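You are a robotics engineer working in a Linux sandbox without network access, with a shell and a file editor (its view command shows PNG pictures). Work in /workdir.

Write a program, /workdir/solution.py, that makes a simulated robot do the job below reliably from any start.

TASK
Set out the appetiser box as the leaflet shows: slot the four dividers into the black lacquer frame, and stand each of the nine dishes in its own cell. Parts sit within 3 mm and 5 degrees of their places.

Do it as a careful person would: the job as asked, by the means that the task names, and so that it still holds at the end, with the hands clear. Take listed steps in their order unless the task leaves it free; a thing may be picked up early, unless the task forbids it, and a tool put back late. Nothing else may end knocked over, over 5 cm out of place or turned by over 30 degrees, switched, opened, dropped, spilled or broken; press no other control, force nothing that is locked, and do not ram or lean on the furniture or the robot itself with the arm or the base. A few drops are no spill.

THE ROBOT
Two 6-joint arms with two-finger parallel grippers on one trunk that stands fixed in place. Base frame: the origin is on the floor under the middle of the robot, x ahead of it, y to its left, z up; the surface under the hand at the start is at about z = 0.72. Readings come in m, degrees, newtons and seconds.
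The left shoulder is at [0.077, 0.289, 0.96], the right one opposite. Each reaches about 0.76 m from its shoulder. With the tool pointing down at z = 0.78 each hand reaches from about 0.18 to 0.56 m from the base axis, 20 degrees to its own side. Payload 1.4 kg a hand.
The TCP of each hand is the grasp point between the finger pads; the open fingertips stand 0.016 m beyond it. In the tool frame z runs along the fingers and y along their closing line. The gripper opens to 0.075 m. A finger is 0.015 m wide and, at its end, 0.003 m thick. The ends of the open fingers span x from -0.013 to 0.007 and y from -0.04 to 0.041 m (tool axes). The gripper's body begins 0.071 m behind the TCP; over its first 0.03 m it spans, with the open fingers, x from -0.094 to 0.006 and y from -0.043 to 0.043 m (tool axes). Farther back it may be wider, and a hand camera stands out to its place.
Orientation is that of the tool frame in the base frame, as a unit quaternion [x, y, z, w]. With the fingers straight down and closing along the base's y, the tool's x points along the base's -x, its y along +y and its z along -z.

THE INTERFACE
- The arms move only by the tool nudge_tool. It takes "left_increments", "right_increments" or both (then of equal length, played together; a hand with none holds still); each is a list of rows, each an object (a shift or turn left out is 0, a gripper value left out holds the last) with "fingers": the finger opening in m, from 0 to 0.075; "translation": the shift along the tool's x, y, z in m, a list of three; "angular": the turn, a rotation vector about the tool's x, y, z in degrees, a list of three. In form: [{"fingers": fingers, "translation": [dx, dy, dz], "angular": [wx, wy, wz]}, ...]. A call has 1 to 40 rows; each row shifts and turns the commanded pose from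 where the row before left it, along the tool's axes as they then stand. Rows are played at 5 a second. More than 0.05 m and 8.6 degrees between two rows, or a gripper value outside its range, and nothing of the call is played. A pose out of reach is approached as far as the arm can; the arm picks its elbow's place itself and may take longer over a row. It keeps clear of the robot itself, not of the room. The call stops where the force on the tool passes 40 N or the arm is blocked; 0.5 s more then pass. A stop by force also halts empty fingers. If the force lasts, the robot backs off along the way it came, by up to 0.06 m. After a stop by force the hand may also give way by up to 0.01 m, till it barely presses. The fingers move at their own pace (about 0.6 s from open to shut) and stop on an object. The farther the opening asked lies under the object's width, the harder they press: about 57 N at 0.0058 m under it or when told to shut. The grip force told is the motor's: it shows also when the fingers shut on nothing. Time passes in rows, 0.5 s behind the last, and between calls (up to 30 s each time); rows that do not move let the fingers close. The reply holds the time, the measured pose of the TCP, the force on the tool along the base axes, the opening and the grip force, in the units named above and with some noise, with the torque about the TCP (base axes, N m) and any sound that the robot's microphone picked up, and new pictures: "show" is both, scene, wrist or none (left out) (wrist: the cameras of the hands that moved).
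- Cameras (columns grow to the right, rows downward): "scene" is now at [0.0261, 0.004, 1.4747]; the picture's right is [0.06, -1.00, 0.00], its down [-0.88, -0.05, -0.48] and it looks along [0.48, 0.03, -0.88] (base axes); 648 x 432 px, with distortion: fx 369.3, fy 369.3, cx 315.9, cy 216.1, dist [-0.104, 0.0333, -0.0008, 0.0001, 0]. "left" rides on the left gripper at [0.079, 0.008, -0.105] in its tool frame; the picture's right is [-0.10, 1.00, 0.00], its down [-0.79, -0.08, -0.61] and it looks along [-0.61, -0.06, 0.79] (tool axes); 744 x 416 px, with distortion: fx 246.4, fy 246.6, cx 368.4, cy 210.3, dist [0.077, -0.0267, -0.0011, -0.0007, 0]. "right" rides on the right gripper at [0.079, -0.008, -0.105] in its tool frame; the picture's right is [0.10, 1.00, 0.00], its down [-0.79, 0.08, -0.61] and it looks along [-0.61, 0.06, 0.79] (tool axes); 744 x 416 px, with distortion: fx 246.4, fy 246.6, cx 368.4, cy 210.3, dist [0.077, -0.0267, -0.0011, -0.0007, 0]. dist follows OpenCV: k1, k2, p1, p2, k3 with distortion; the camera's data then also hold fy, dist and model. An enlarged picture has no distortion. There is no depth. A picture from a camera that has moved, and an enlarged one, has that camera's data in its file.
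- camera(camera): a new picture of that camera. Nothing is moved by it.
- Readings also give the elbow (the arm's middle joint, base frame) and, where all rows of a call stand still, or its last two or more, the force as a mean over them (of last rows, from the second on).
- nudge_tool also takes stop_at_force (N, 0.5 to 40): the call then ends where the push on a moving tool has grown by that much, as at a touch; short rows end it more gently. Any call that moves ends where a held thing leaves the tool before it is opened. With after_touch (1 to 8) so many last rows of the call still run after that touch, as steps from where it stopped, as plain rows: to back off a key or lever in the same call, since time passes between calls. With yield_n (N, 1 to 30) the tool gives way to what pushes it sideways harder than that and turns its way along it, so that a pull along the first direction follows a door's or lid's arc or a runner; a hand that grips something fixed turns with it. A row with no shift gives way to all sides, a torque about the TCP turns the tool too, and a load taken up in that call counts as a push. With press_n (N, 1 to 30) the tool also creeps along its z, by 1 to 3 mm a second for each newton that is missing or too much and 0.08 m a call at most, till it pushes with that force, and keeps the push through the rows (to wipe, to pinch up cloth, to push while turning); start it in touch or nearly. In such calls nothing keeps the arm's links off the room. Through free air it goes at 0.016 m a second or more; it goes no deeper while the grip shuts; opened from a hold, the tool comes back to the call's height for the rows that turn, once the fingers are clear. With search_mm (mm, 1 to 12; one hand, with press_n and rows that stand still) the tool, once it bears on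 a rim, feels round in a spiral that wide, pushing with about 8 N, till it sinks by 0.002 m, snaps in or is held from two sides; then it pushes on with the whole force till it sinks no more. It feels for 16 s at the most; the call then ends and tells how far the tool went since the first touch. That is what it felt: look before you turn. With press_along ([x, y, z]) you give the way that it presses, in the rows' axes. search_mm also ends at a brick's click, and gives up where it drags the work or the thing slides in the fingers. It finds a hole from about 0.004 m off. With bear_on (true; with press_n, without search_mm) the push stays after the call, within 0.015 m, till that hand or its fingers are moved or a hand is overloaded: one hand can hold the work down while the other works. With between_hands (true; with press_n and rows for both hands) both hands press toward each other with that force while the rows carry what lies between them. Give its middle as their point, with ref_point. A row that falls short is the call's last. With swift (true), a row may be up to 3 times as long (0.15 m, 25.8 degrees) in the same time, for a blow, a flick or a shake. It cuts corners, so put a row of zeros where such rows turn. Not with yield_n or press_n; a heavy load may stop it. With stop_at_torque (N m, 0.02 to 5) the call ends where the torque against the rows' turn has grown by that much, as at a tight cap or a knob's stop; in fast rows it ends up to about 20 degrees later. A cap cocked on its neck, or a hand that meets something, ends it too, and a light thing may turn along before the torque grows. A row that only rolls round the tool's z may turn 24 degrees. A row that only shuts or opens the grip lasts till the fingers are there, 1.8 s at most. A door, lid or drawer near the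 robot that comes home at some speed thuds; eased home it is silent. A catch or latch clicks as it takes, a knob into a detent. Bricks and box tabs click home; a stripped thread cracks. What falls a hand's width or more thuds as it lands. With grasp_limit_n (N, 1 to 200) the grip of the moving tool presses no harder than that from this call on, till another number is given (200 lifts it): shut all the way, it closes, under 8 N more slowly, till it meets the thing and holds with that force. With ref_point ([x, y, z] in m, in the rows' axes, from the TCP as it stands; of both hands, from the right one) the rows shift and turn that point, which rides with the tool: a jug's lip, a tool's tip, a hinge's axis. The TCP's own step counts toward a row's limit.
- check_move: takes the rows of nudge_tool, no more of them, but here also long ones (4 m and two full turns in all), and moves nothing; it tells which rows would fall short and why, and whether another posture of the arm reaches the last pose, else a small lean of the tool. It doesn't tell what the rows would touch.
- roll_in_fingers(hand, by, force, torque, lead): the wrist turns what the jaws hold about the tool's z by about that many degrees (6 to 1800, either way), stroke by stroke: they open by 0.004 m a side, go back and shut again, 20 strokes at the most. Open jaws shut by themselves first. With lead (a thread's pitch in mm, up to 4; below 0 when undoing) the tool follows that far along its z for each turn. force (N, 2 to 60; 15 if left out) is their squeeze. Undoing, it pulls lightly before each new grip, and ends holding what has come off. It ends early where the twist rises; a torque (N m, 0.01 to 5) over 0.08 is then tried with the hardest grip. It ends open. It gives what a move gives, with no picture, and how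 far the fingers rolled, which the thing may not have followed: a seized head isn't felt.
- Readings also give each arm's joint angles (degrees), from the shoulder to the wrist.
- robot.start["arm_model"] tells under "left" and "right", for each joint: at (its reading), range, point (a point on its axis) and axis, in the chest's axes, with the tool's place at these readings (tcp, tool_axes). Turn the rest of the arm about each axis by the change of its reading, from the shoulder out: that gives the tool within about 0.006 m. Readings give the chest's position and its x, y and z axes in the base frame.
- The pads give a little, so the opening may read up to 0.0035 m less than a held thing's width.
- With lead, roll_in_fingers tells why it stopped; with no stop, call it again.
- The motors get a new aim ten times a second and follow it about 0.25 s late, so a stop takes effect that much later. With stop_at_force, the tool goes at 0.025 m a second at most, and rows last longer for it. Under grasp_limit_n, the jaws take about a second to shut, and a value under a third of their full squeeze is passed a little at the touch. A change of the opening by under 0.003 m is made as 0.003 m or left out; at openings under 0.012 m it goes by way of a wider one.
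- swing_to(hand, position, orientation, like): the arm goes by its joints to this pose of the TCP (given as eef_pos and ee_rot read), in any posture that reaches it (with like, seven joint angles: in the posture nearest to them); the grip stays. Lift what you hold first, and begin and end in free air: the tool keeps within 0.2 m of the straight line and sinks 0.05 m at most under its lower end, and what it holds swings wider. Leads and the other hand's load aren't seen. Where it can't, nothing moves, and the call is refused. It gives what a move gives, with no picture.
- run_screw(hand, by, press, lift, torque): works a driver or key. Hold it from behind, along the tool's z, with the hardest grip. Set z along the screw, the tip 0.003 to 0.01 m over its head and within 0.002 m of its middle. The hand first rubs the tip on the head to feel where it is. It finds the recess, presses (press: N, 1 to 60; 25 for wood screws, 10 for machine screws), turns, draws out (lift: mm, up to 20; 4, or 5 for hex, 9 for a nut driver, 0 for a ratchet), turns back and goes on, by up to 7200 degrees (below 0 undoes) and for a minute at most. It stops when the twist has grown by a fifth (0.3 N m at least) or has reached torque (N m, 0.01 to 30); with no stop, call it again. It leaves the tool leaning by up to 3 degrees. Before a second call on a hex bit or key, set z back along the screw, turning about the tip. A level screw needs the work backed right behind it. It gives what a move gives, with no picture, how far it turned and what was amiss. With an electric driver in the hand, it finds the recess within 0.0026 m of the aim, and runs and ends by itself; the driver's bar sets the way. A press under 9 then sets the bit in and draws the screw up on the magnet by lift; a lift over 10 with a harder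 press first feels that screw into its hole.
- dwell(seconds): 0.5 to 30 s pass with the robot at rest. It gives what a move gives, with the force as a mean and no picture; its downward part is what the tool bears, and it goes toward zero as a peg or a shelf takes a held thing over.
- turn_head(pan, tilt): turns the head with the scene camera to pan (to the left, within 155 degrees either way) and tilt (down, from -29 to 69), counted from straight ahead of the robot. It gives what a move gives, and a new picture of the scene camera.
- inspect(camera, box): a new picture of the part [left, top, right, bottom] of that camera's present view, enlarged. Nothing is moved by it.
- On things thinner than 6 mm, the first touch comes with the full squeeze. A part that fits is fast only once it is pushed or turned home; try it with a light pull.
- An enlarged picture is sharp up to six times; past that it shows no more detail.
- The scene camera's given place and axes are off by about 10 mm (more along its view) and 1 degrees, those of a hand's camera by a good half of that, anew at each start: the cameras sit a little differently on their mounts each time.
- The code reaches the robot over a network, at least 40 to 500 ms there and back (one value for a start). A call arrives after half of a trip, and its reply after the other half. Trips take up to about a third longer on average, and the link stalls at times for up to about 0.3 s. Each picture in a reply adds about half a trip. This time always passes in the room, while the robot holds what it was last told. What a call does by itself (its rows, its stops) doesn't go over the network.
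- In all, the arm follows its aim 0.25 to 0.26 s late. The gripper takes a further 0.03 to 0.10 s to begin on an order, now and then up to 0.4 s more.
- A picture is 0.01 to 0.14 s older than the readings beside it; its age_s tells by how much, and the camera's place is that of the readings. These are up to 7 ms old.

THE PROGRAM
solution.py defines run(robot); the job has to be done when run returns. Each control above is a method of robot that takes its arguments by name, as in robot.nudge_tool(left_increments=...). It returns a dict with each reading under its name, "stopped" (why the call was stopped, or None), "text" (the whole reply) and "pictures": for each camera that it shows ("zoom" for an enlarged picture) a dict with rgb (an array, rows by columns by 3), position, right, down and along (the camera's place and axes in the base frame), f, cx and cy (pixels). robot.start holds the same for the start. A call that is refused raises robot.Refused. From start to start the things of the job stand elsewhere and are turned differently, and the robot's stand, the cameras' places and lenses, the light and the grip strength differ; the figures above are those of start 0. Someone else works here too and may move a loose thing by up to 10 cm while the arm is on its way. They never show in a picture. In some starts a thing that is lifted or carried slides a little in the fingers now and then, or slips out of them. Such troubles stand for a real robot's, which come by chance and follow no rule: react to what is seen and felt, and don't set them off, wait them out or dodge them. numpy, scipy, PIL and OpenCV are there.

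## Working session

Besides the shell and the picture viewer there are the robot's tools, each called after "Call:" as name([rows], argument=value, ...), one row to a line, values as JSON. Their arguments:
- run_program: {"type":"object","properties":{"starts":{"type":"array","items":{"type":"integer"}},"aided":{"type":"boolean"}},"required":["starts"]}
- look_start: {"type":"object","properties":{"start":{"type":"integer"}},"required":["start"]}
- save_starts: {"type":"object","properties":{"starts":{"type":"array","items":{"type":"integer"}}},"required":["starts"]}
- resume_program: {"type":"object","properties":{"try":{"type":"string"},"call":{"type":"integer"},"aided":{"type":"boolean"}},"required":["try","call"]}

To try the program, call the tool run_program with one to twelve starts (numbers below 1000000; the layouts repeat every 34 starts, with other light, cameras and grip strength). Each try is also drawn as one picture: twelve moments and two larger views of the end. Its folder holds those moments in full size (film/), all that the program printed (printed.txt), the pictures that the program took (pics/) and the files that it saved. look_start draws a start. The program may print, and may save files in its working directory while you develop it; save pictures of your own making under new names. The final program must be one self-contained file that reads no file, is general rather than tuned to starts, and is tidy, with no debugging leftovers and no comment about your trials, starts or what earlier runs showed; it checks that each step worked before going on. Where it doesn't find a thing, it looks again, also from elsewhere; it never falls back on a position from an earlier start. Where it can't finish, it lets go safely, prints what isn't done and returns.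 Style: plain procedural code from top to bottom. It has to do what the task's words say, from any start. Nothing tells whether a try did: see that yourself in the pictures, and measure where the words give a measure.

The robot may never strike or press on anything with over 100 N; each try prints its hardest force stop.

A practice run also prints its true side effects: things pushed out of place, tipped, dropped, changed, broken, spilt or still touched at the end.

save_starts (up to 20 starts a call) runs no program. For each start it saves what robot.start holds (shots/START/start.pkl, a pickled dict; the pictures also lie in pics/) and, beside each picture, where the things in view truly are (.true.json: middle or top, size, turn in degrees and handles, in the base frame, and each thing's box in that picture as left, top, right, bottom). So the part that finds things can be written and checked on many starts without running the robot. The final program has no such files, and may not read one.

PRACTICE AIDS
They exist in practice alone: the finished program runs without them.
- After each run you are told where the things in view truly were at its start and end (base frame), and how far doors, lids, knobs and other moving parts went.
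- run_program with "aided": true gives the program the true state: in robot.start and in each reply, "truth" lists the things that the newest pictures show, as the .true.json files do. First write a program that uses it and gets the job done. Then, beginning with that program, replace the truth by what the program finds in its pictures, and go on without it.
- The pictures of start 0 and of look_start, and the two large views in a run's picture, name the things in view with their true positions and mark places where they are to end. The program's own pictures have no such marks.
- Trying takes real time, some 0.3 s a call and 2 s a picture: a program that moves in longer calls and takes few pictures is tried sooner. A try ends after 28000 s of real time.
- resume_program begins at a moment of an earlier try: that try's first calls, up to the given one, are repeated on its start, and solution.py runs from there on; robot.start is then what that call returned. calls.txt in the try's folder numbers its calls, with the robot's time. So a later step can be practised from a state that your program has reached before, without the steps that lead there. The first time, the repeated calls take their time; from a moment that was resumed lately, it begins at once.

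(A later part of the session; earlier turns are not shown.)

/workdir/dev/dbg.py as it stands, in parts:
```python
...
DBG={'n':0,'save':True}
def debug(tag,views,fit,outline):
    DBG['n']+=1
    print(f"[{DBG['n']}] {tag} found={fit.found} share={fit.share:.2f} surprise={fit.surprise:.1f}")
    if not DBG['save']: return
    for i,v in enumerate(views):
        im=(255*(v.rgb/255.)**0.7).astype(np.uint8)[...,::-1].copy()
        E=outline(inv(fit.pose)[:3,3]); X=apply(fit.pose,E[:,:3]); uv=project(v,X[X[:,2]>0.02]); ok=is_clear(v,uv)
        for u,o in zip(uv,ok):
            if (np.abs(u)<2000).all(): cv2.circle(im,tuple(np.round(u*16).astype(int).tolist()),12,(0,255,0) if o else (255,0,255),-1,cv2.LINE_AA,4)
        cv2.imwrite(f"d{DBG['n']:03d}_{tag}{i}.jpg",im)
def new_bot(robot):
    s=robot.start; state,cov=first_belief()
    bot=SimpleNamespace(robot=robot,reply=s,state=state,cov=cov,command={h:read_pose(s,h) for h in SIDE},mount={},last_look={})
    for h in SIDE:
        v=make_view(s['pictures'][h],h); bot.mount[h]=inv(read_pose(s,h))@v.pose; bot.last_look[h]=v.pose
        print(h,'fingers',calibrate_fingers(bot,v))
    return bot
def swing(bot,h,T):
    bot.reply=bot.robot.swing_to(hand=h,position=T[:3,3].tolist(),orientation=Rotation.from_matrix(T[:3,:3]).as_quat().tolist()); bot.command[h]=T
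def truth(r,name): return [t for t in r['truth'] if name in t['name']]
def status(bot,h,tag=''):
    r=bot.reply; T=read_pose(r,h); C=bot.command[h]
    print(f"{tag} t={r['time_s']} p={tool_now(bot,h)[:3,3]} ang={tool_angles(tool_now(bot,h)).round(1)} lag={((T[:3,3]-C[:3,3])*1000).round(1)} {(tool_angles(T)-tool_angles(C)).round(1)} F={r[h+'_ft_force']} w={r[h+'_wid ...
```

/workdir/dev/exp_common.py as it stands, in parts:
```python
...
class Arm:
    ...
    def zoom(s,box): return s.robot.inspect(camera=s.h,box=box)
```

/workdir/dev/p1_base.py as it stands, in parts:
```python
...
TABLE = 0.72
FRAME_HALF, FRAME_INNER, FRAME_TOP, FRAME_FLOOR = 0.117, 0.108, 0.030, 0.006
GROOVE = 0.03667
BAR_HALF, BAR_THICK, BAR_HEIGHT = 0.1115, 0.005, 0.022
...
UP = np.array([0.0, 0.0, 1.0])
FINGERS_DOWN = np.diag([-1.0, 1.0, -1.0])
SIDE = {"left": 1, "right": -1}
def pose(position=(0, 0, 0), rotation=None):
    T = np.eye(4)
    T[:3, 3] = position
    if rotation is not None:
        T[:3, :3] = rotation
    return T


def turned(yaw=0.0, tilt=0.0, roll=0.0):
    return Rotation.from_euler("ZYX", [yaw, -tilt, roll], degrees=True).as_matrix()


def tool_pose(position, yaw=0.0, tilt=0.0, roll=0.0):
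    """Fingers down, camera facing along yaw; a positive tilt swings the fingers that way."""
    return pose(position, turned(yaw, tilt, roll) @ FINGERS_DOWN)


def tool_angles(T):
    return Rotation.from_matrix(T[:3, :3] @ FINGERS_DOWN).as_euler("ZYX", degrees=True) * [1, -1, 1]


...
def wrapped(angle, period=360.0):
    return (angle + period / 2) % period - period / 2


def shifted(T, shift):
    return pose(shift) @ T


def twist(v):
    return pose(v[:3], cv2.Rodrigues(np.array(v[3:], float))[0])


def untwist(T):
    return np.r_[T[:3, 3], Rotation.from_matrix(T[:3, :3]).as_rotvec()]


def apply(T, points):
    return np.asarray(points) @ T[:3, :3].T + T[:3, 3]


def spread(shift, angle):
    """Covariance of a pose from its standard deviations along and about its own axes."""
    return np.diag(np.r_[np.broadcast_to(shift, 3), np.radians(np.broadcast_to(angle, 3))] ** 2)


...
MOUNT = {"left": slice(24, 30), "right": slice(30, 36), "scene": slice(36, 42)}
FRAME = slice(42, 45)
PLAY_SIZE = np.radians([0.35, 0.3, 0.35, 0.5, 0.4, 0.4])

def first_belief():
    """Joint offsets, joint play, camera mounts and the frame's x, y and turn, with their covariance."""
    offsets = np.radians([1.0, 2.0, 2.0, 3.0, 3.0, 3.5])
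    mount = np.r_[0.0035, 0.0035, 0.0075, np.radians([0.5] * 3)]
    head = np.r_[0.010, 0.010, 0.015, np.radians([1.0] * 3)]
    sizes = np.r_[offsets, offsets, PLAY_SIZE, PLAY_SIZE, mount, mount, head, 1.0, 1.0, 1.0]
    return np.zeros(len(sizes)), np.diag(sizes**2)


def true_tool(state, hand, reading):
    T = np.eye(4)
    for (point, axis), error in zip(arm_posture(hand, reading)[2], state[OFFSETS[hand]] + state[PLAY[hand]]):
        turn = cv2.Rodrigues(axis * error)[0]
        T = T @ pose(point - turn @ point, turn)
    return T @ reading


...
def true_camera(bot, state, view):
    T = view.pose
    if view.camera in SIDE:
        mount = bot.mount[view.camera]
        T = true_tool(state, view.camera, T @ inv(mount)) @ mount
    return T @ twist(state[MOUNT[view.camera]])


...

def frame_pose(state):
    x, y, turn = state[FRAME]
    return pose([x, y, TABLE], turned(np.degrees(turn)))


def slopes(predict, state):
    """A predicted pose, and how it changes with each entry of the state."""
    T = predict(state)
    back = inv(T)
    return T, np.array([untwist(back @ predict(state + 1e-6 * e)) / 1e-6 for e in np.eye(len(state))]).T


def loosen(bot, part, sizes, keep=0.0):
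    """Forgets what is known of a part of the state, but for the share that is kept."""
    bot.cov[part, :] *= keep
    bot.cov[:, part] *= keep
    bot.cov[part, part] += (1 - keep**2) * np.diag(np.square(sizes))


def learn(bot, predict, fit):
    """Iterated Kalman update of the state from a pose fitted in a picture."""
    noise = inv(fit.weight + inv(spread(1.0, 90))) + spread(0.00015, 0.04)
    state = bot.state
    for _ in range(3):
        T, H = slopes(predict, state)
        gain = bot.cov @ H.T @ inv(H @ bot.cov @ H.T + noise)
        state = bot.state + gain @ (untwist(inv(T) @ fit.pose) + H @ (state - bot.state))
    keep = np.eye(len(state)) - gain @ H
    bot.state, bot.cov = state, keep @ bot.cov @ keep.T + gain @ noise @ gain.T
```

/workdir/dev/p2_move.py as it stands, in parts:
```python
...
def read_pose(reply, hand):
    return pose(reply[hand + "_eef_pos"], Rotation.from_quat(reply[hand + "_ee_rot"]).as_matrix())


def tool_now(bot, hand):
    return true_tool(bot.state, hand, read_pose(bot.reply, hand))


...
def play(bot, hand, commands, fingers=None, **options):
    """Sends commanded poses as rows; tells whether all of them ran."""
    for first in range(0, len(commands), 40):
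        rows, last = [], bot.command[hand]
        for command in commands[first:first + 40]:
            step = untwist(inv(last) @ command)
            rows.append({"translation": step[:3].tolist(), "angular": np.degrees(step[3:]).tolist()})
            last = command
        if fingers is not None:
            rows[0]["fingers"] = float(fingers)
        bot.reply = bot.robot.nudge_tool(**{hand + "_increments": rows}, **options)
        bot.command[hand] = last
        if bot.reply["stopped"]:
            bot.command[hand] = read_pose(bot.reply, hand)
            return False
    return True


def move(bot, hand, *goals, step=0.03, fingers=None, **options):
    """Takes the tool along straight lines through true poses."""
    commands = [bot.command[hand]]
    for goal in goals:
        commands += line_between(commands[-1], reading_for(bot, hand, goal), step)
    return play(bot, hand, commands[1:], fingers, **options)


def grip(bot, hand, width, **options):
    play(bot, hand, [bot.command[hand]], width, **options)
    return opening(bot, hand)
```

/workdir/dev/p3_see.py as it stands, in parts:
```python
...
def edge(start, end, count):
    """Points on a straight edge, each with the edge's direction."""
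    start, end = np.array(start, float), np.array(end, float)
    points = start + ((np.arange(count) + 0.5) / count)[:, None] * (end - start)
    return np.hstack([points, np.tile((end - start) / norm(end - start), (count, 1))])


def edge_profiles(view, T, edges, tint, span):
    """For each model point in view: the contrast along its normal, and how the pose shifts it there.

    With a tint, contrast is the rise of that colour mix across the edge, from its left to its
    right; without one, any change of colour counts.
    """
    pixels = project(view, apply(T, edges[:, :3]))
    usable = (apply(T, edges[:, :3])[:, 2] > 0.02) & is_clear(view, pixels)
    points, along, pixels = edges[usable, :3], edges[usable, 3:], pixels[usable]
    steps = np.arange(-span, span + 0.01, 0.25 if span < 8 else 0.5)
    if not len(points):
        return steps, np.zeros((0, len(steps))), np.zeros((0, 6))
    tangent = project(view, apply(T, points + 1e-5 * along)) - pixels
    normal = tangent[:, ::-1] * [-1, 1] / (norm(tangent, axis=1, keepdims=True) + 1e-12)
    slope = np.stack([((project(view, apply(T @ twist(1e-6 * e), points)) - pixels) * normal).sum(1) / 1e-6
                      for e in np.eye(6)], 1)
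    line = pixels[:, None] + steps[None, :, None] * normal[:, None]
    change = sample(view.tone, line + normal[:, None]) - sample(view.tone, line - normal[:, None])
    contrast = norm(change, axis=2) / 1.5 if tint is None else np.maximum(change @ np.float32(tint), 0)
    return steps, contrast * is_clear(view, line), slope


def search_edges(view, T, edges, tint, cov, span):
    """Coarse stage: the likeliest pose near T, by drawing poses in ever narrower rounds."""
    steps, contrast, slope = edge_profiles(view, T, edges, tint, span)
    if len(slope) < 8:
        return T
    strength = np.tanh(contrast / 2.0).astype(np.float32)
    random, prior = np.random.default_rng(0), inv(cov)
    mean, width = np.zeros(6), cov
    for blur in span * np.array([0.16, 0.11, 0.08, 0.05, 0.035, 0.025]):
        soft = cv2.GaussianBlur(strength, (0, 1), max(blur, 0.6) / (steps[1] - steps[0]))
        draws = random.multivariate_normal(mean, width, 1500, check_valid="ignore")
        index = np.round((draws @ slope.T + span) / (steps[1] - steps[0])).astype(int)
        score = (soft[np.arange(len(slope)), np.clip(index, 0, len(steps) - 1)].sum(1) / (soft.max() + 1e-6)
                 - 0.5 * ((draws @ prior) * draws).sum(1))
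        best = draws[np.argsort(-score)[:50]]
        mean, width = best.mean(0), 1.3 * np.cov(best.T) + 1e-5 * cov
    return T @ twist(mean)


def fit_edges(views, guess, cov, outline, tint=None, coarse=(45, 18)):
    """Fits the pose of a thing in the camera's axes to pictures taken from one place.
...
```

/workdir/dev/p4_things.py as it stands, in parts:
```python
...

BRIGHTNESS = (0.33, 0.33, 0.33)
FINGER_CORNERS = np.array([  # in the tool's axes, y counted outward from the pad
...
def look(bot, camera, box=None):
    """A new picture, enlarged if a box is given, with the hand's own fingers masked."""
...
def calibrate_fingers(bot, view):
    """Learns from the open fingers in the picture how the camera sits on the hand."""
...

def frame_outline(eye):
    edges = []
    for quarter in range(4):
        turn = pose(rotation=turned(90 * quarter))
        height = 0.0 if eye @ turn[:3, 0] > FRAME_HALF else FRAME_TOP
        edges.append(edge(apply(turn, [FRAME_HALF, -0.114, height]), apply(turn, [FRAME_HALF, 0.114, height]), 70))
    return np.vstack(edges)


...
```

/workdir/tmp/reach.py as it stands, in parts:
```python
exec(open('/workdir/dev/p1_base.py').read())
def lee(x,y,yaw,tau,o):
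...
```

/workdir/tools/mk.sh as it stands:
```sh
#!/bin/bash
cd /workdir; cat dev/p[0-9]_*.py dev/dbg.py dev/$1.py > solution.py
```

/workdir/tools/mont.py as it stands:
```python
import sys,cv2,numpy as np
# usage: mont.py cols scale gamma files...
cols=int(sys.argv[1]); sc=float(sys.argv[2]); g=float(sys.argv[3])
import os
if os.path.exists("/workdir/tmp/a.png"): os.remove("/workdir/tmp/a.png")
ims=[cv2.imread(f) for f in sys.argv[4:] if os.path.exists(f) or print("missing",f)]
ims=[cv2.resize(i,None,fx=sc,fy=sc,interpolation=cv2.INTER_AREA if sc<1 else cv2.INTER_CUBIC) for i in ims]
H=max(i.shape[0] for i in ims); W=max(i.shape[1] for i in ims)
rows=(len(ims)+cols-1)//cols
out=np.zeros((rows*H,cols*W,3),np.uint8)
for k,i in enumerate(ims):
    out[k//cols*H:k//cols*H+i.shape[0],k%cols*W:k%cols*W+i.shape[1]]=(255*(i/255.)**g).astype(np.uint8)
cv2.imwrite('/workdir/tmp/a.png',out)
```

View /workdir/tmp/a.png

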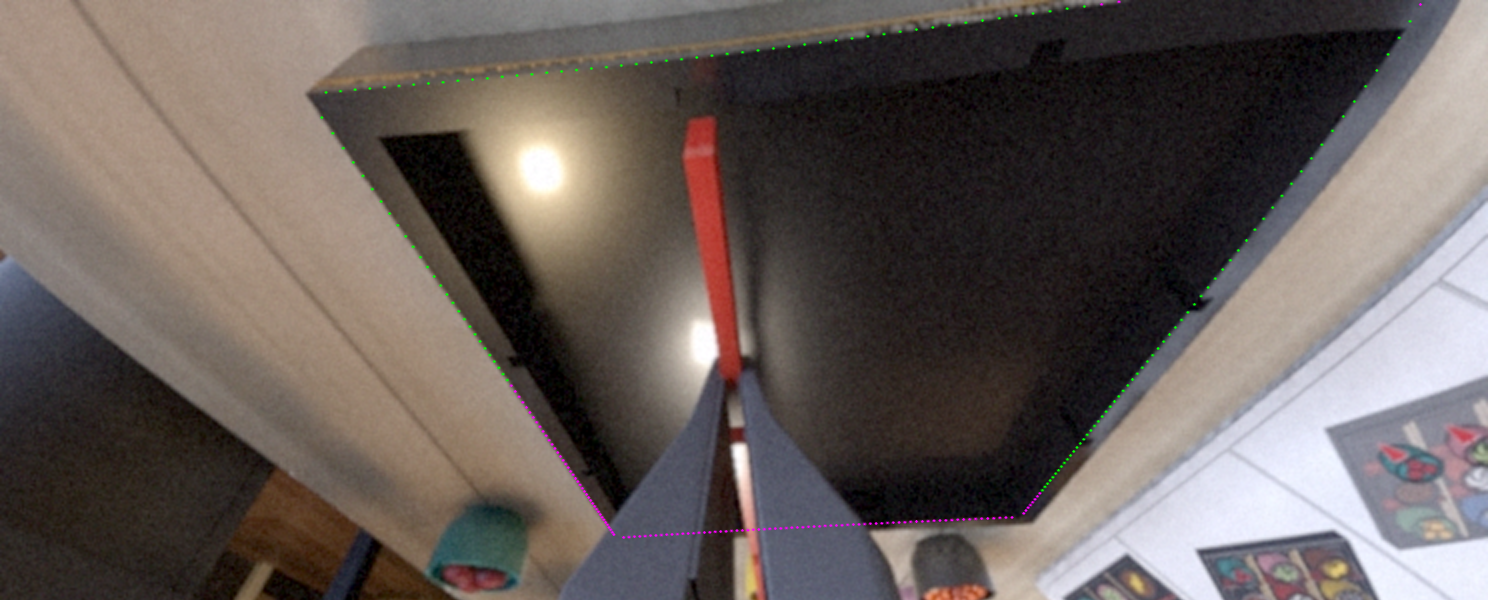

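```bash
cd /workdir && python3 - <<'EOF'
import re
p=open('dev/p1_base.py').read()
p=p.replace('''FRAME = slice(42, 45)
''','''FRAME, TARGET, HELD = slice(42, 45), slice(45, 48), slice(48, 54)
''')
p=p.replace('''    """Joint offsets, joint play, camera mounts and the frame's x, y and turn, with their covariance."""''','''    """The state and its covariance: joint offsets, joint play, camera mounts, then the x, y and turn
    of the frame and of the thing to be picked next, and the shift of a held thing in the fingers."""''')
p=p.replace("mount, mount, head, 1.0, 1.0, 1.0]","mount, mount, head, np.full(12, 0.01)]")
p=p.replace('''def frame_pose(state):
    x, y, turn = state[FRAME]
    return pose([x, y, TABLE], turned(np.degrees(turn)))
''','''def on_table(place, height=0.0):
    x, y, turn = place
    return pose([x, y, TABLE + height], turned(np.degrees(turn)))


def in_hand(bot, state):
    return bot.grasp @ twist(state[HELD])
''')
p=p.replace('''def learn(bot, predict, fit):''','''def assume(bot, part, values, sizes):
    bot.state[part] = values
    loosen(bot, part, sizes)


def learn(bot, predict, fit):''')
open('dev/p1_base.py','w').write(p)
p=open('dev/p2_move.py').read()
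p=p.replace('''        if bot.reply["stopped"]:''','''        lag = untwist(inv(last) @ read_pose(bot.reply, hand))
        if bot.reply["stopped"] or "out of reach" in bot.reply["text"] or norm(lag[:3]) > 0.025:''')
p+='''

def carry(bot, hand, *goals, **options):
    """Takes the held thing through true poses."""
    return move(bot, hand, *[goal @ inv(in_hand(bot, bot.state)) for goal in goals], **options)


def held_now(bot, hand):
    return tool_now(bot, hand) @ in_hand(bot, bot.state)
'''
open('dev/p2_move.py','w').write(p)
p=open('dev/p3_see.py').read()
p=p.replace("np.tanh(contrast / 2.0)","np.tanh(contrast / 3.5)")
p=p.replace('''def edge_profiles(''','''def box_outline(low, high, eye, spacing):
    """The silhouette of a box, anticlockwise as the eye sees it."""
    middle, half = np.add(low, high) / 2, np.subtract(high, low) / 2
    faces = [(normal, (eye - middle) @ normal > half @ np.abs(normal)) for normal in np.r_[np.eye(3), -np.eye(3)]]
    edges = []
    for front in [normal for normal, seen in faces if seen]:
        for back in [normal for normal, seen in faces if not seen and normal @ front == 0]:
            centre, reach = middle + (front + back) * half, np.cross(front, back) * (half - 0.0004)
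            edges.append(edge(centre - reach, centre + reach, max(8, int(2 * norm(reach) / spacing))))
    return np.vstack(edges)


def edge_profiles(''')
open('dev/p3_see.py','w').write(p)
p=open('dev/p4_things.py').read()
p=p[:p.index('def frame_outline')]+'''def see(bot, views, place, outline, tint, least, slack=None, coarse=(45, 18)):
    """Fits a thing whose pose is place(state), and learns from it if enough of its edges are there.

    slack names a part of the state and how far it may have jumped since the last look.
    """
    def predict(state):
        return inv(true_camera(bot, state, views[0])) @ place(state)

    guess, H = slopes(predict, bot.state)
    expected = H @ bot.cov @ H.T + spread(0.0003, 0.1)
    jump = 0 if slack is None else H[:, slack[0]] @ np.diag(np.square(slack[1])) @ H[:, slack[0]].T
    fit = fit_edges(views, guess, 2 * expected + jump, outline, tint, coarse)
    miss = untwist(inv(guess) @ fit.pose)
    surprise = np.sqrt(miss @ inv(expected + inv(fit.weight + inv(spread(1.0, 90)))) @ miss)
    debug(outline.__name__, views, fit, outline, surprise)
    if fit.found < least[0] or fit.share < least[1]:
        return False
    if slack is not None and surprise > 4.0:
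        bot.cov[slack[0], slack[0]] += np.diag(np.square(slack[1]))
    learn(bot, predict, fit)
    return True


def frame_outline(eye):
    edges = []
    for quarter in range(4):
        turn = pose(rotation=turned(90 * quarter))
        outside = eye @ turn[:3, 0] > FRAME_HALF
        for half, height, count in ((FRAME_HALF, FRAME_TOP, 70),
                                    (FRAME_HALF, 0.0, 30) if outside else (FRAME_INNER, FRAME_TOP, 30)):
            edges.append(edge(apply(turn, [half, 0.003 - half, height]), apply(turn, [half, half - 0.003, height]), count))
    return np.vstack(edges)


def see_frame(bot, views, slack=(0.004, 0.004, 0.03)):
    return see(bot, views, lambda state: on_table(state[FRAME]), frame_outline, NOT_GOLD, (60, 0.45), (FRAME, slack))
'''
p=p.replace('BRIGHTNESS = (0.33, 0.33, 0.33)','NOT_GOLD = (0.0, 0.4, 0.6)')
open('dev/p4_things.py','w').write(p)
p=open('dev/dbg.py').read()
p=p.replace("def debug(tag,views,fit,outline):","def debug(tag,views,fit,outline,surprise=0):").replace("""    print(f"[{DBG['n']}] {tag} found={fit.found} share={fit.share:.2f} surprise={fit.surprise:.1f}")""","""    if DBG.get('say',1): print(f"   [{DBG['n']}] {tag} found={fit.found} share={fit.share:.2f} surprise={surprise:.1f}")""")
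p=p.replace("mount={},last_look={})","mount={},last_look={},grasp=np.eye(4))")
open('dev/dbg.py','w').write(p)
EOF
cat > dev/p5_bars.py <<'EOF'


# ---------------------------------------------------------------- the dividers

BAR_TINT = {"red": (-1.0, 0.7, 0.3), "pale": (-0.2, -0.4, -0.4)}
RACK_FOOT, RACK_SLOT = 0.004, 0.004
BAR_GRIP = tool_pose([0.052, 0.0, 0.028], tilt=6)
TOE_BOX = (230, 0, 478, 139)
BAR_SLIDE = (0.008, 0.0002, 0.004, 0.003, 0.08, 0.002)


def bar_outline(eye):
    """A divider's origin is the middle of the lower edge of the end under the camera, its toe."""
    return box_outline([0, -BAR_THICK / 2, 0], [2 * BAR_HALF, BAR_THICK / 2, BAR_HEIGHT], eye, 0.002)


def racked_bar_outline(eye):
    return box_outline([0, -BAR_THICK / 2, RACK_SLOT], [2 * BAR_HALF, BAR_THICK / 2, BAR_HEIGHT], eye, 0.003)


def see_racked_bar(bot, hand, colour):
    views = [look(bot, hand), look(bot, hand, TOE_BOX)]
    calibrate_fingers(bot, views[0])
    return see(bot, views, lambda state: on_table(state[TARGET], RACK_FOOT), racked_bar_outline, BAR_TINT[colour], (60, 0.5))


def see_held_bar(bot, hand, views, colour):
    reading = views[0].pose @ inv(bot.mount[hand])
    return see(bot, views, lambda state: true_tool(state, hand, reading) @ in_hand(bot, state),
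               bar_outline, BAR_TINT[colour], (30, 0.5), (HELD, BAR_SLIDE), coarse=(60, 20))


def take_bar(bot, hand, colour, middle):
    assume(bot, TARGET, [middle[0] - BAR_HALF, middle[1], 0.0], [0.005, 0.005, 0.02])
    for height in (0.03, 0.0):
        bar = on_table(bot.state[TARGET], RACK_FOOT)
        if height:
            move(bot, hand, shifted(bar @ BAR_GRIP, 0.07 * UP), fingers=0.04)
        move(bot, hand, shifted(bar @ BAR_GRIP, height * UP), step=0.01)
        see_racked_bar(bot, hand, colour)
        status(bot, hand); print('  bar',bot.state[TARGET])
    bot.grasp = BAR_GRIP
    bar = on_table(bot.state[TARGET], RACK_FOOT)
    seen = inv(bar) @ tool_now(bot, hand)
    bot.grasp = inv(tool_pose([seen[0, 3], 0.0, seen[2, 3]], tilt=tool_angles(seen)[1]))
    assume(bot, HELD, 0.0, [0.001, 0.0003, 0.001, 0.005, 0.007, 0.004])
    grip(bot, hand, 0.0)
    carry(bot, hand, shifted(bar, 0.012 * UP), shifted(bar, 0.06 * UP), step=0.01)


def seat_pose(bot, slot):
    turn, offset = slot
    return on_table(bot.state[FRAME]) @ pose(rotation=turned(turn)) @ pose([-BAR_HALF, offset, FRAME_FLOOR])


def bar_place(bot, hand, slot):
    """Where the toe is from its seat, and the divider's yaw, tilt and roll."""
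    T = inv(seat_pose(bot, slot)) @ held_now(bot, hand)
    return np.r_[T[:3, 3], tool_angles(T @ pose(rotation=FINGERS_DOWN))]


def steer_bar(bot, hand, slot, *places, step=0.01):
    return carry(bot, hand, *[seat_pose(bot, slot) @ pose(p[:3], turned(*p[3:])) for p in places], step=step)


def measure_bar(bot, hand, slot, colour):
    wide, close = look(bot, hand), look(bot, hand, TOE_BOX)
    see_held_bar(bot, hand, [close, wide], colour)
    see_frame(bot, [wide, close])
    return bar_place(bot, hand, slot)
EOF
cat >> dev/dbg.py <<'EOF'
def mm(p): return np.r_[np.array(p[:3])*1000,p[3:]].round(2)
def aided_setup(robot):
    bot=new_bot(robot)
    for h,s in SIDE.items(): swing(bot,h,tool_pose([0.25,s*0.45,1.0]))
    r=robot.turn_head(pan=0,tilt=58)
    F=truth(r,'frame')[0]; c=np.array(F['centre']); yaw=wrapped(F['yaw'],90)
    assume(bot,FRAME,[c[0],c[1],np.radians(yaw)],[0.001,0.001,0.01])
    h='left'
    for y,t,ro in ((-45,0,0),(-90,8,8),(0,8,-8)):
        move(bot,h,tool_pose(c+[0,0,0.10]-turned(yaw+y)@[0.06,0,0],yaw+y,t,ro))
        v=look(bot,h); calibrate_fingers(bot,v); see_frame(bot,[v])
    return bot,r
EOF
cat > dev/e4.py <<'EOF'
def run(robot):
    bot,r=aided_setup(robot); h='left'
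    take_bar(bot,h,'red',truth(r,'red')[-1]['centre'])
    slot=(-90,-GROOVE)
    steer_bar(bot,h,slot,[0,0,0.06,0,0,0],[0.002,0,0.03,0,5,0],step=0.03)
    for i in range(2):
        print(mm(measure_bar(bot,h,slot,'red')),'held',mm(np.r_[bot.state[HELD][:3],np.degrees(bot.state[HELD][3:])]))
        steer_bar(bot,h,slot,[0.002,0,0.03,0,5,0])
    DBG['save']=False; DBG['say']=0
    C0=bot.command[h]; S=seat_pose(bot,slot); H=in_hand(bot,bot.state); R0=read_pose(bot.reply,h); B0=held_now(bot,h)
    def rel(T): 
        X=inv(S)@B0@inv(C0@H)@T@H; return mm(np.r_[X[:3,3],tool_angles(X@pose(rotation=FINGERS_DOWN))])
    for axis in (1,0):
        for d in (2,4,6,4,2,0,-2,-4,-6,-4,-2,0):
            v=np.zeros(3); v[axis]=d/1000
            play(bot,h,[shifted(C0,S[:3,:3]@v)])
            print('xy'[axis],d,'read',rel(read_pose(bot.reply,h)),'seen',mm(measure_bar(bot,h,slot,'red')))
EOF
tools/mk.sh e4
```

```text
(no output)
```

Call:
run_program(starts=[3,31], aided=true)

```text
start 3: the program ran to its end; ended at 71 s after 97 calls; force stops 0; side effects: hb low1 is still touched; picture: runs/013_start3/film.png
truly, at the start (base frame, m): lacquer frame middle [0.356, 0.024, 0.735], turned -15.0 degrees; red divider middle [0.39, 0.348, 0.735], turned 0.0 degrees; pale divider middle [0.39, 0.296, 0.735], turned 0.0 degrees; red divider middle [0.39, 0.244, 0.735], turned 0.0 degrees; pale divider middle [0.39, 0.192, 0.735], turned 0.0 degrees; edamame dish middle [0.575, -0.077, 0.742], turned -57.0 degrees; tofu dish middle [0.676, -0.253, 0.742], turned 12.0 degrees; pumpkin dish middle [0.53, -0.478, 0.742], turned 60.0 degrees; black bean dish middle [0.39, -0.291, 0.742], turned 86.0 degrees; radish dish middle [0.281, -0.164, 0.742],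 turned -99.0 degrees; roe dish middle [0.471, -0.197, 0.742], turned -113.0 degrees; omelette dish middle [0.4, -0.428, 0.742], turned 102.0 degrees; cucumber dish middle [0.572, -0.301, 0.742], turned 122.0 degrees; plum dish middle [0.285, -0.364, 0.742], turned -103.0 degrees
truly, at the end (base frame, m): lacquer frame middle [0.356, 0.024, 0.735], turned -15.0 degrees; red divider middle [0.39, 0.348, 0.735], turned 0.0 degrees; pale divider middle [0.39, 0.296, 0.735], turned 0.0 degrees; red divider middle [0.323, 0.034, 0.775], turned -105.0 degrees; pale divider middle [0.39, 0.192, 0.735], turned 0.0 degrees; edamame dish middle [0.575, -0.077, 0.742], turned -57.0 degrees; tofu dish middle [0.676, -0.253, 0.742], turned 12.0 degrees; pumpkin dish middle [0.53, -0.478, 0.742], turned 60.0 degrees; black bean dish middle [0.39, -0.291, 0.742], turned 86.0 degrees; radish dish middle [0.281, -0.164, 0.742], turned -99.0 degrees; roe dish middle [0.471, -0.197, 0.742], turned -113.0 degrees; omelette dish middle [0.4, -0.428, 0.742], turned 102.0 degrees; cucumber dish middle [0.572, -0.301, 0.742], turned 122.0 degrees; plum dish middle [0.285, -0.364, 0.742], turned -103.0 degrees; lantern leaflet middle [0.33, -0.811, 0.873], turned 0.0 degrees
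e=3.3
   [7] frame_outline found=253 share=0.68 surprise=2.3
[-1.3  -2.54 32.77 -0.04  3.88  0.02] held [ 0.11  0.14  1.08  0.53 -0.24 -0.03]
   [8] bar_outline found=83 share=0.87 surprise=2.8
   [9] frame_outline found=255 share=0.68 surprise=0.7
[-0.36 -1.91 31.04 -0.06  4.71  0.04] held [ 0.12  0.16  1.17  0.59 -0.57 -0.09]
y 2 read [-0.34  0.01 31.54 -0.11  4.51  0.41] seen [ 1.42  1.48 31.04 -0.1   4.95  0.38]
y 4 read [-0.82  2.7  31.05 -0.02  4.51  0.4 ] seen [ 1.12  4.51 30.76 -0.02  5.06  0.41]
y 6 read [-0.22  5.38 31.15 -0.02  4.64  0.59] seen [ 1.75  7.13 30.97  0.01  5.24  0.57]
y 4 read [-0.63  3.14 30.53 -0.11  4.51  0.41] seen [ 0.33  5.04 30.37  0.03  5.18  0.38]
y 2 read [-0.97 -0.06 30.43 -0.12  4.41  0.07] seen [-0.43  1.78 29.96  0.04  5.07 -0.03]
y 0 read [-1.69 -2.41 29.57 -0.28  4.34 -0.01] seen [-1.96 -0.39 28.99 -0.05  5.08 -0.13]
y -2 read [-0.82 -4.11 30.12 -0.28  4.34 -0.01] seen [-1.29 -2.13 29.55 -0.07  5.21 -0.16]
y -4 read [-1.45 -6.35 30.21 -0.35  4.33 -0.01] seen [-1.93 -4.2  29.64 -0.16  5.34 -0.15]
y -6 read [-0.78 -7.71 30.46 -0.28  4.43 -0.08] seen [-1.3  -5.53 29.9  -0.09  5.53 -0.26]
y -4 read [-1.37 -7.49 30.26 -0.28  4.43 -0.08] seen [-1.22 -5.28 29.94 -0.19  5.7  -0.28]
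y -2 read [-0.28 -3.29 31.65 -0.27  4.51  0.43] seen [ 0.57 -1.12 31.76 -0.32  5.89  0.26]
y 0 read [-0.41 -1.26 31.03 -0.11  4.58  0.5 ] seen [ 1.14  0.85 31.2  -0.23  6.05  0.34]
x 2 read [ 1.26 -0.71 30.47 -0.18  4.51  0.42] seen [ 1.66  1.56 30.95 -0.14  5.95  0.27]
x 4 read [ 3.89 -0.09 31.51 -0.27  4.45  0.33] seen [ 3.77  2.27 31.88 -0.12  5.86  0.2 ]
x 6 read [ 5.6   0.29 31.6  -0.44  4.45  0.35] seen [ 5.22  2.39 32.07 -0.28  5.82  0.17]
x 4 read [ 4.9   0.65 31.65 -0.27  4.61  0.36] seen [ 5.46  2.63 32.21 -0.26  5.98  0.18]
x 2 read [ 2.42 -0.23 30.73 -0.02  4.53  0.24] seen [ 3.63  1.53 31.26 -0.12  5.84  0.02]
x 0 read [ 0.06 -1.91 30.24  0.04  4.34 -0.04] seen [ 1.46 -0.03 30.41 -0.09  5.61 -0.26]
x -2 read [-2.09 -1.92 30.79  0.04  4.4   0.05] seen [-0.68 -0.07 31.02 -0.05  5.74 -0.2 ]
x -4 read [-3.91 -1.94 30.67  0.04  4.31  0.12] seen [-2.62  0.13 31.01 -0.07  5.73 -0.14]
x -6 read [-6.37 -2.27 30.35  0.13  4.33 -0.05] seen [-4.93 -0.08 30.66  0.03  5.88 -0.34]
x -4 read [-4.74 -1.43 30.91 -0.03  4.24  0.03] seen [-4.44  1.12 31.61  0.02  5.79 -0.19]
x -2 read [-2.9  -0.58 31.29 -0.28  4.47  0.17] seen [-3.31  2.15 32.07 -0.14  6.1  -0.03]
x 0 read [-0.28  0.14 31.5  -0.27  4.45  0.33] seen [-0.66  2.69 32.03 -0.16  6.13  0.11]

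start 31: the program ran to its end; ended at 68 s after 97 calls; force stops 0; side effects: hb low1 is still touched; picture: runs/013_start31/film.png
truly, at the start (base frame, m): lacquer frame middle [0.431, 0.113, 0.735], turned -84.0 degrees; red divider middle [0.39, 0.448, 0.735], turned 0.0 degrees; pale divider middle [0.39, 0.396, 0.735], turned 0.0 degrees; red divider middle [0.39, 0.344, 0.735], turned 0.0 degrees; pale divider middle [0.39, 0.292, 0.735], turned 0.0 degrees; edamame dish middle [0.232, -0.356, 0.742], turned -41.0 degrees; tofu dish middle [0.47, -0.347, 0.742], turned -117.0 degrees; pumpkin dish middle [0.358, -0.241, 0.742], turned 111.0 degrees; black bean dish middle [0.427, -0.081, 0.742], turned -111.0 degrees; radish dish middle [0.337, -0.138, 0.742], turned 16.0 degrees; roe dish middle [0.547, -0.087, 0.742], turned 22.0 degrees; omelette dish middle [0.456, -0.246, 0.742], turned 33.0 degrees; cucumber dish middle [0.557, -0.195, 0.742], turned 179.0 degrees; plum dish middle [0.238, -0.036, 0.742], turned -44.0 degrees; appetiser leaflet middle [0.731, 0.058, 0.853], turned -87.0 degrees
truly, at the end (base frame, m): lacquer frame middle [0.431, 0.113, 0.735], turned -84.0 degrees; red divider middle [0.39, 0.448, 0.735], turned 0.0 degrees; pale divider middle [0.39, 0.396, 0.735], turned 0.0 degrees; red divider middle [0.395, 0.108, 0.768], turned -85.0 degrees; pale divider middle [0.39, 0.292, 0.735], turned 0.0 degrees; edamame dish middle [0.232, -0.356, 0.742], turned -41.0 degrees; tofu dish middle [0.47, -0.347, 0.742], turned -117.0 degrees; pumpkin dish middle [0.358, -0.241, 0.742], turned 111.0 degrees; black bean dish middle [0.427, -0.081, 0.742], turned -111.0 degrees; radish dish middle [0.337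, -0.138, 0.742], turned 16.0 degrees; roe dish middle [0.547, -0.087, 0.742], turned 22.0 degrees; omelette dish middle [0.456, -0.246, 0.742], turned 33.0 degrees; cucumber dish middle [0.557, -0.195, 0.742], turned 179.0 degrees; plum dish middle [0.238, -0.036, 0.742], turned -44.0 degrees; lantern leaflet middle [0.33, -0.711, 0.873], turned 0.0 degrees; appetiser leaflet middle [0.731, 0.058, 0.853], turned -87.0 degrees
e=4.0
   [7] frame_outline found=295 share=0.82 surprise=2.4
[-0.27 -0.23 35.72  0.26  6.65 -0.19] held [ 0.05  0.12  2.49  0.08 -3.06  0.07]
   [8] bar_outline found=85 share=0.84 surprise=0.6
   [9] frame_outline found=305 share=0.87 surprise=1.6
[ 0.66  0.99 30.26  0.23  5.21 -0.29] held [-0.08  0.15  2.95  0.05 -2.92  0.06]
y 2 read [ 3.47  3.59 30.39 -0.24  4.9   0.16] seen [ 3.49  2.21 30.94 -0.16  4.94  0.11]
y 4 read [ 3.81  6.11 30.04 -0.15  4.99  0.23] seen [ 4.42  4.59 30.79 -0.18  4.98  0.14]
y 6 read [ 4.22  7.97 29.9  -0.15  4.99  0.23] seen [ 4.41  6.55 30.76 -0.14  4.84  0.11]
y 4 read [ 3.89  6.38 29.79 -0.15  4.89 -0.01] seen [ 3.65  4.93 30.4  -0.07  4.68 -0.22]
y 2 read [ 2.93  3.24 29.58 -0.24  4.72 -0.16] seen [ 2.22  2.13 29.95 -0.02  4.43 -0.39]
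y 0 read [ 2.38  0.99 30.15 -0.39  4.72 -0.31] seen [ 1.09 -0.09 30.61 -0.16  4.43 -0.58]
y -2 read [ 2.23 -1.14 30.4  -0.56  4.72 -0.3 ] seen [ 1.01 -2.05 30.64 -0.34  4.41 -0.58]
y -4 read [ 2.47 -3.4  30.24 -0.56  4.72 -0.3 ] seen [ 1.12 -4.25 30.38 -0.33  4.4  -0.62]
y -6 read [ 2.07 -6.07 30.02 -0.47  4.73 -0.3 ] seen [ 0.88 -6.97 29.92 -0.25  4.38 -0.65]
y -4 read [ 2.86 -3.14 30.73 -0.4   4.81 -0.07] seen [ 2.48 -4.19 31.11 -0.33  4.54 -0.39]
y -2 read [ 3.47 -0.74 30.83 -0.31  5.07  0.15] seen [ 3.51 -1.89 31.22 -0.37  4.83 -0.15]
y 0 read [ 3.06  1.29 30.18 -0.15  4.98  0.07] seen [ 3.48 -0.01 30.9  -0.2   4.74 -0.22]
x 2 read [ 4.41  1.71 30.41 -0.24  4.98  0.23] seen [ 3.89  0.72 31.1  -0.11  4.73 -0.06]
x 4 read [ 6.97  2.33 30.09 -0.48  5.    0.25] seen [ 5.57  1.8  31.01 -0.25  4.71  0.  ]
x 6 read [ 9.12  2.51 30.41 -0.48  5.    0.25] seen [ 7.68  1.99 31.71 -0.26  4.69  0.02]
x 4 read [ 7.95  1.69 30.23 -0.47  5.07  0.16] seen [ 7.29  0.89 31.03 -0.34  4.78 -0.12]
x 2 read [ 6.9   2.01 30.14 -0.23  5.05 -0.01] seen [ 6.88  0.68 30.97 -0.23  4.75 -0.36]
x 0 read [ 2.99  0.61 29.37 -0.07  4.79 -0.25] seen [ 3.38 -0.99 29.89 -0.07  4.5  -0.64]
x -2 read [ 0.95  0.62 29.7   0.01  4.72 -0.17] seen [ 1.49 -1.18 29.96  0.    4.41 -0.59]
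x -4 read [-1.54 -0.54 29.83  0.01  4.63 -0.24] seen [-0.99 -2.24 30.09  0.02  4.34 -0.67]
x -6 read [-4.17  0.16 29.87  0.01  4.63 -0.24] seen [-3.44 -1.48 30.05 -0.    4.39 -0.68]
x -4 read [-2.14  0.07 29.59 -0.24  4.56 -0.15] seen [-3.02 -0.78 30.25  0.    4.28 -0.5 ]
x -2 read [ 0.53  2.1  30.56 -0.48  4.83  0.1 ] seen [-0.55  1.41 31.68 -0.22  4.6  -0.21]
x 0 read [ 2.29  1.41 29.77 -0.47  4.9   0.01] seen [ 1.21  0.65 30.61 -0.24  4.69 -0.32]
```

```bash
cd /workdir && ls runs/013_start31/*.jpg | head -20 | tr '\n' ' '; cat > tmp/g.py <<'EOF'
import cv2,numpy as np,glob
for run in ('013_start3','013_start31'):
    f=sorted(glob.glob(f'/workdir/runs/{run}/pics/*zoom.png'))[2]; im=cv2.imread(f)[...,::-1].astype(float)
    r=im[330]; k=int(np.argmax(r[:,0]-r[:,1])); red=np.where(r[:,0]-r[:,1]>40)[0]; a,b=red[0],red[-1]
    print(f,a,b); print(r[a-6:a+7].T.astype(int)); print(r[b-8:b+7].T.astype(int))
EOF
python3 tmp/g.py; python3 tools/mont.py 2 0.9 1 runs/013_start31/d004*0.jpg runs/013_start31/d005*1.jpg runs/013_start31/d006*0.jpg runs/013_start31/d007*0.jpg; head -c 1500 runs/013_start31/printed.txt
```

```text
runs/013_start31/d001_frame_outline0.jpg runs/013_start31/d002_frame_outline0.jpg runs/013_start31/d003_frame_outline0.jpg runs/013_start31/d004_racked_bar_outline0.jpg runs/013_start31/d004_racked_bar_outline1.jpg runs/013_start31/d005_racked_bar_outline0.jpg runs/013_start31/d005_racked_bar_outline1.jpg runs/013_start31/d006_bar_outline0.jpg runs/013_start31/d006_bar_outline1.jpg runs/013_start31/d007_frame_outline0.jpg runs/013_start31/d007_frame_outline1.jpg runs/013_start31/d008_bar_outline0.jpg runs/013_start31/d008_bar_outline1.jpg runs/013_start31/d009_frame_outline0.jpg runs/013_start31/d009_frame_outline1.jpg /workdir/runs/013_start3/pics/025_zoom.png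 370 408
[[ 34  32  30  30  34  49  78  96 102 101 102 101 103]
 [ 25  25  21  20  18  19  29  33  31  30  30  29  31]
 [ 15  15  14  12  10  13  23  28  25  25  25  23  25]]
[[105 106 106 106 107 108 101  70  42  36  34  35  30  23  12]
 [ 29  30  30  29  30  32  32  15   0   1   2   5   7   7   6]
 [ 22  22  23  24  25  28  28  13   0   1   2   4   5   6   3]]
/workdir/runs/013_start31/pics/025_zoom.png 355 398
[[ 29  32  33  31  43  66  97 126 135 140 143 140 139]
 [ 26  27  26  23  25  27  31  32  30  28  33  32  30]
 [ 22  24  22  18  19  22  25  27  23  23  25  23  23]]
[[128 126 113  94  71  59  56  56  55  51  45  37  28  26  26]
 [ 24  24  23  19   7   4   7   9   9  11  13  19  18  21  21]
 [ 17  17  16  13   5   2   2   4   6   7  10  15  14  16  18]]
left fingers True
right fingers True
   [1] frame_outline found=251 share=0.91 surprise=3.1
   [2] frame_outline found=259 share=0.86 surprise=1.5
   [3] frame_outline found=262 share=0.92 surprise=1.9
   [4] racked_bar_outline found=195 share=0.84 surprise=1.9
 t=19.3 p=[0.3313 0.3419 0.7823] ang=[-0.2  6.4 -0.3] lag=[-1.  -0.6  0.8] [-0.1  0.1 -0.1] F=[-0.9, -0.1, 1.3] w=0.04 g=0.1 
  bar [0.2753 0.3491 0.0064]
   [5] racked_bar_outline found=139 share=0.82 surprise=1.0
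 t=21.2 p=[0.3271 0.3479 0.7534] ang=[ 0.4  6.  -0. ] lag=[-0.7 -1.   0.9] [ 0.2 -0.1 -0.1] F=[0.1, -0.9, 0.8] w=0.04 g=0.0 
  bar [0.2751 0.35   0.0076]
   [6] bar_outline found=80 share=0.79 surprise=4.0
   [7] frame_outline found=295 share=0.82 surprise=2.4
[-0.27 -0.23 35.72  0.26  6.65 -0.19] held [ 0.05  0.12  2.49  0.08 -3.06  0.07]
   [8] bar_outline found=85 share=0.84 surprise=0.6
   [9] frame_outline found=305 share=0.87 surprise=1.6
[ 0.66  0.99 30.26  0.23  5.21 -0.29] held [-0.08  0.15  2.95  0.05 -2.92  0.06]
y 2 read [ 3.47  3.59 30.39 -0.24  4.9   0.16] seen [ 3.49  2.21 30.94 -0.16  4.94  0.11]
y 4 read [ 3.81  6.11 30.04 -0.15  4.99  0.23] seen [ 4.42  4.59 30.79 -0.18  4.98  0.14]
y 6 read [ 4.22  7.97 29.9  -0.15  4.99  0.23] seen [ 4.41  6.55 30.76 -0.14  4.84  0.11]
y 4 read [ 3.89  6.38 29.79 -0.15  4.89 -0.01] seen [ 3.65  4.93 30.4  -0.07  4.68 -0.22]
y 2 read [ 2.93  3.24 29.58 -0.24  4.72 -0.16] seen [ 2.22  2.13 29.95 -0.02  4.43 -0.39]
y 0 read [ 2.38  0.99 30.15 -0.39  4.72 -0.
```

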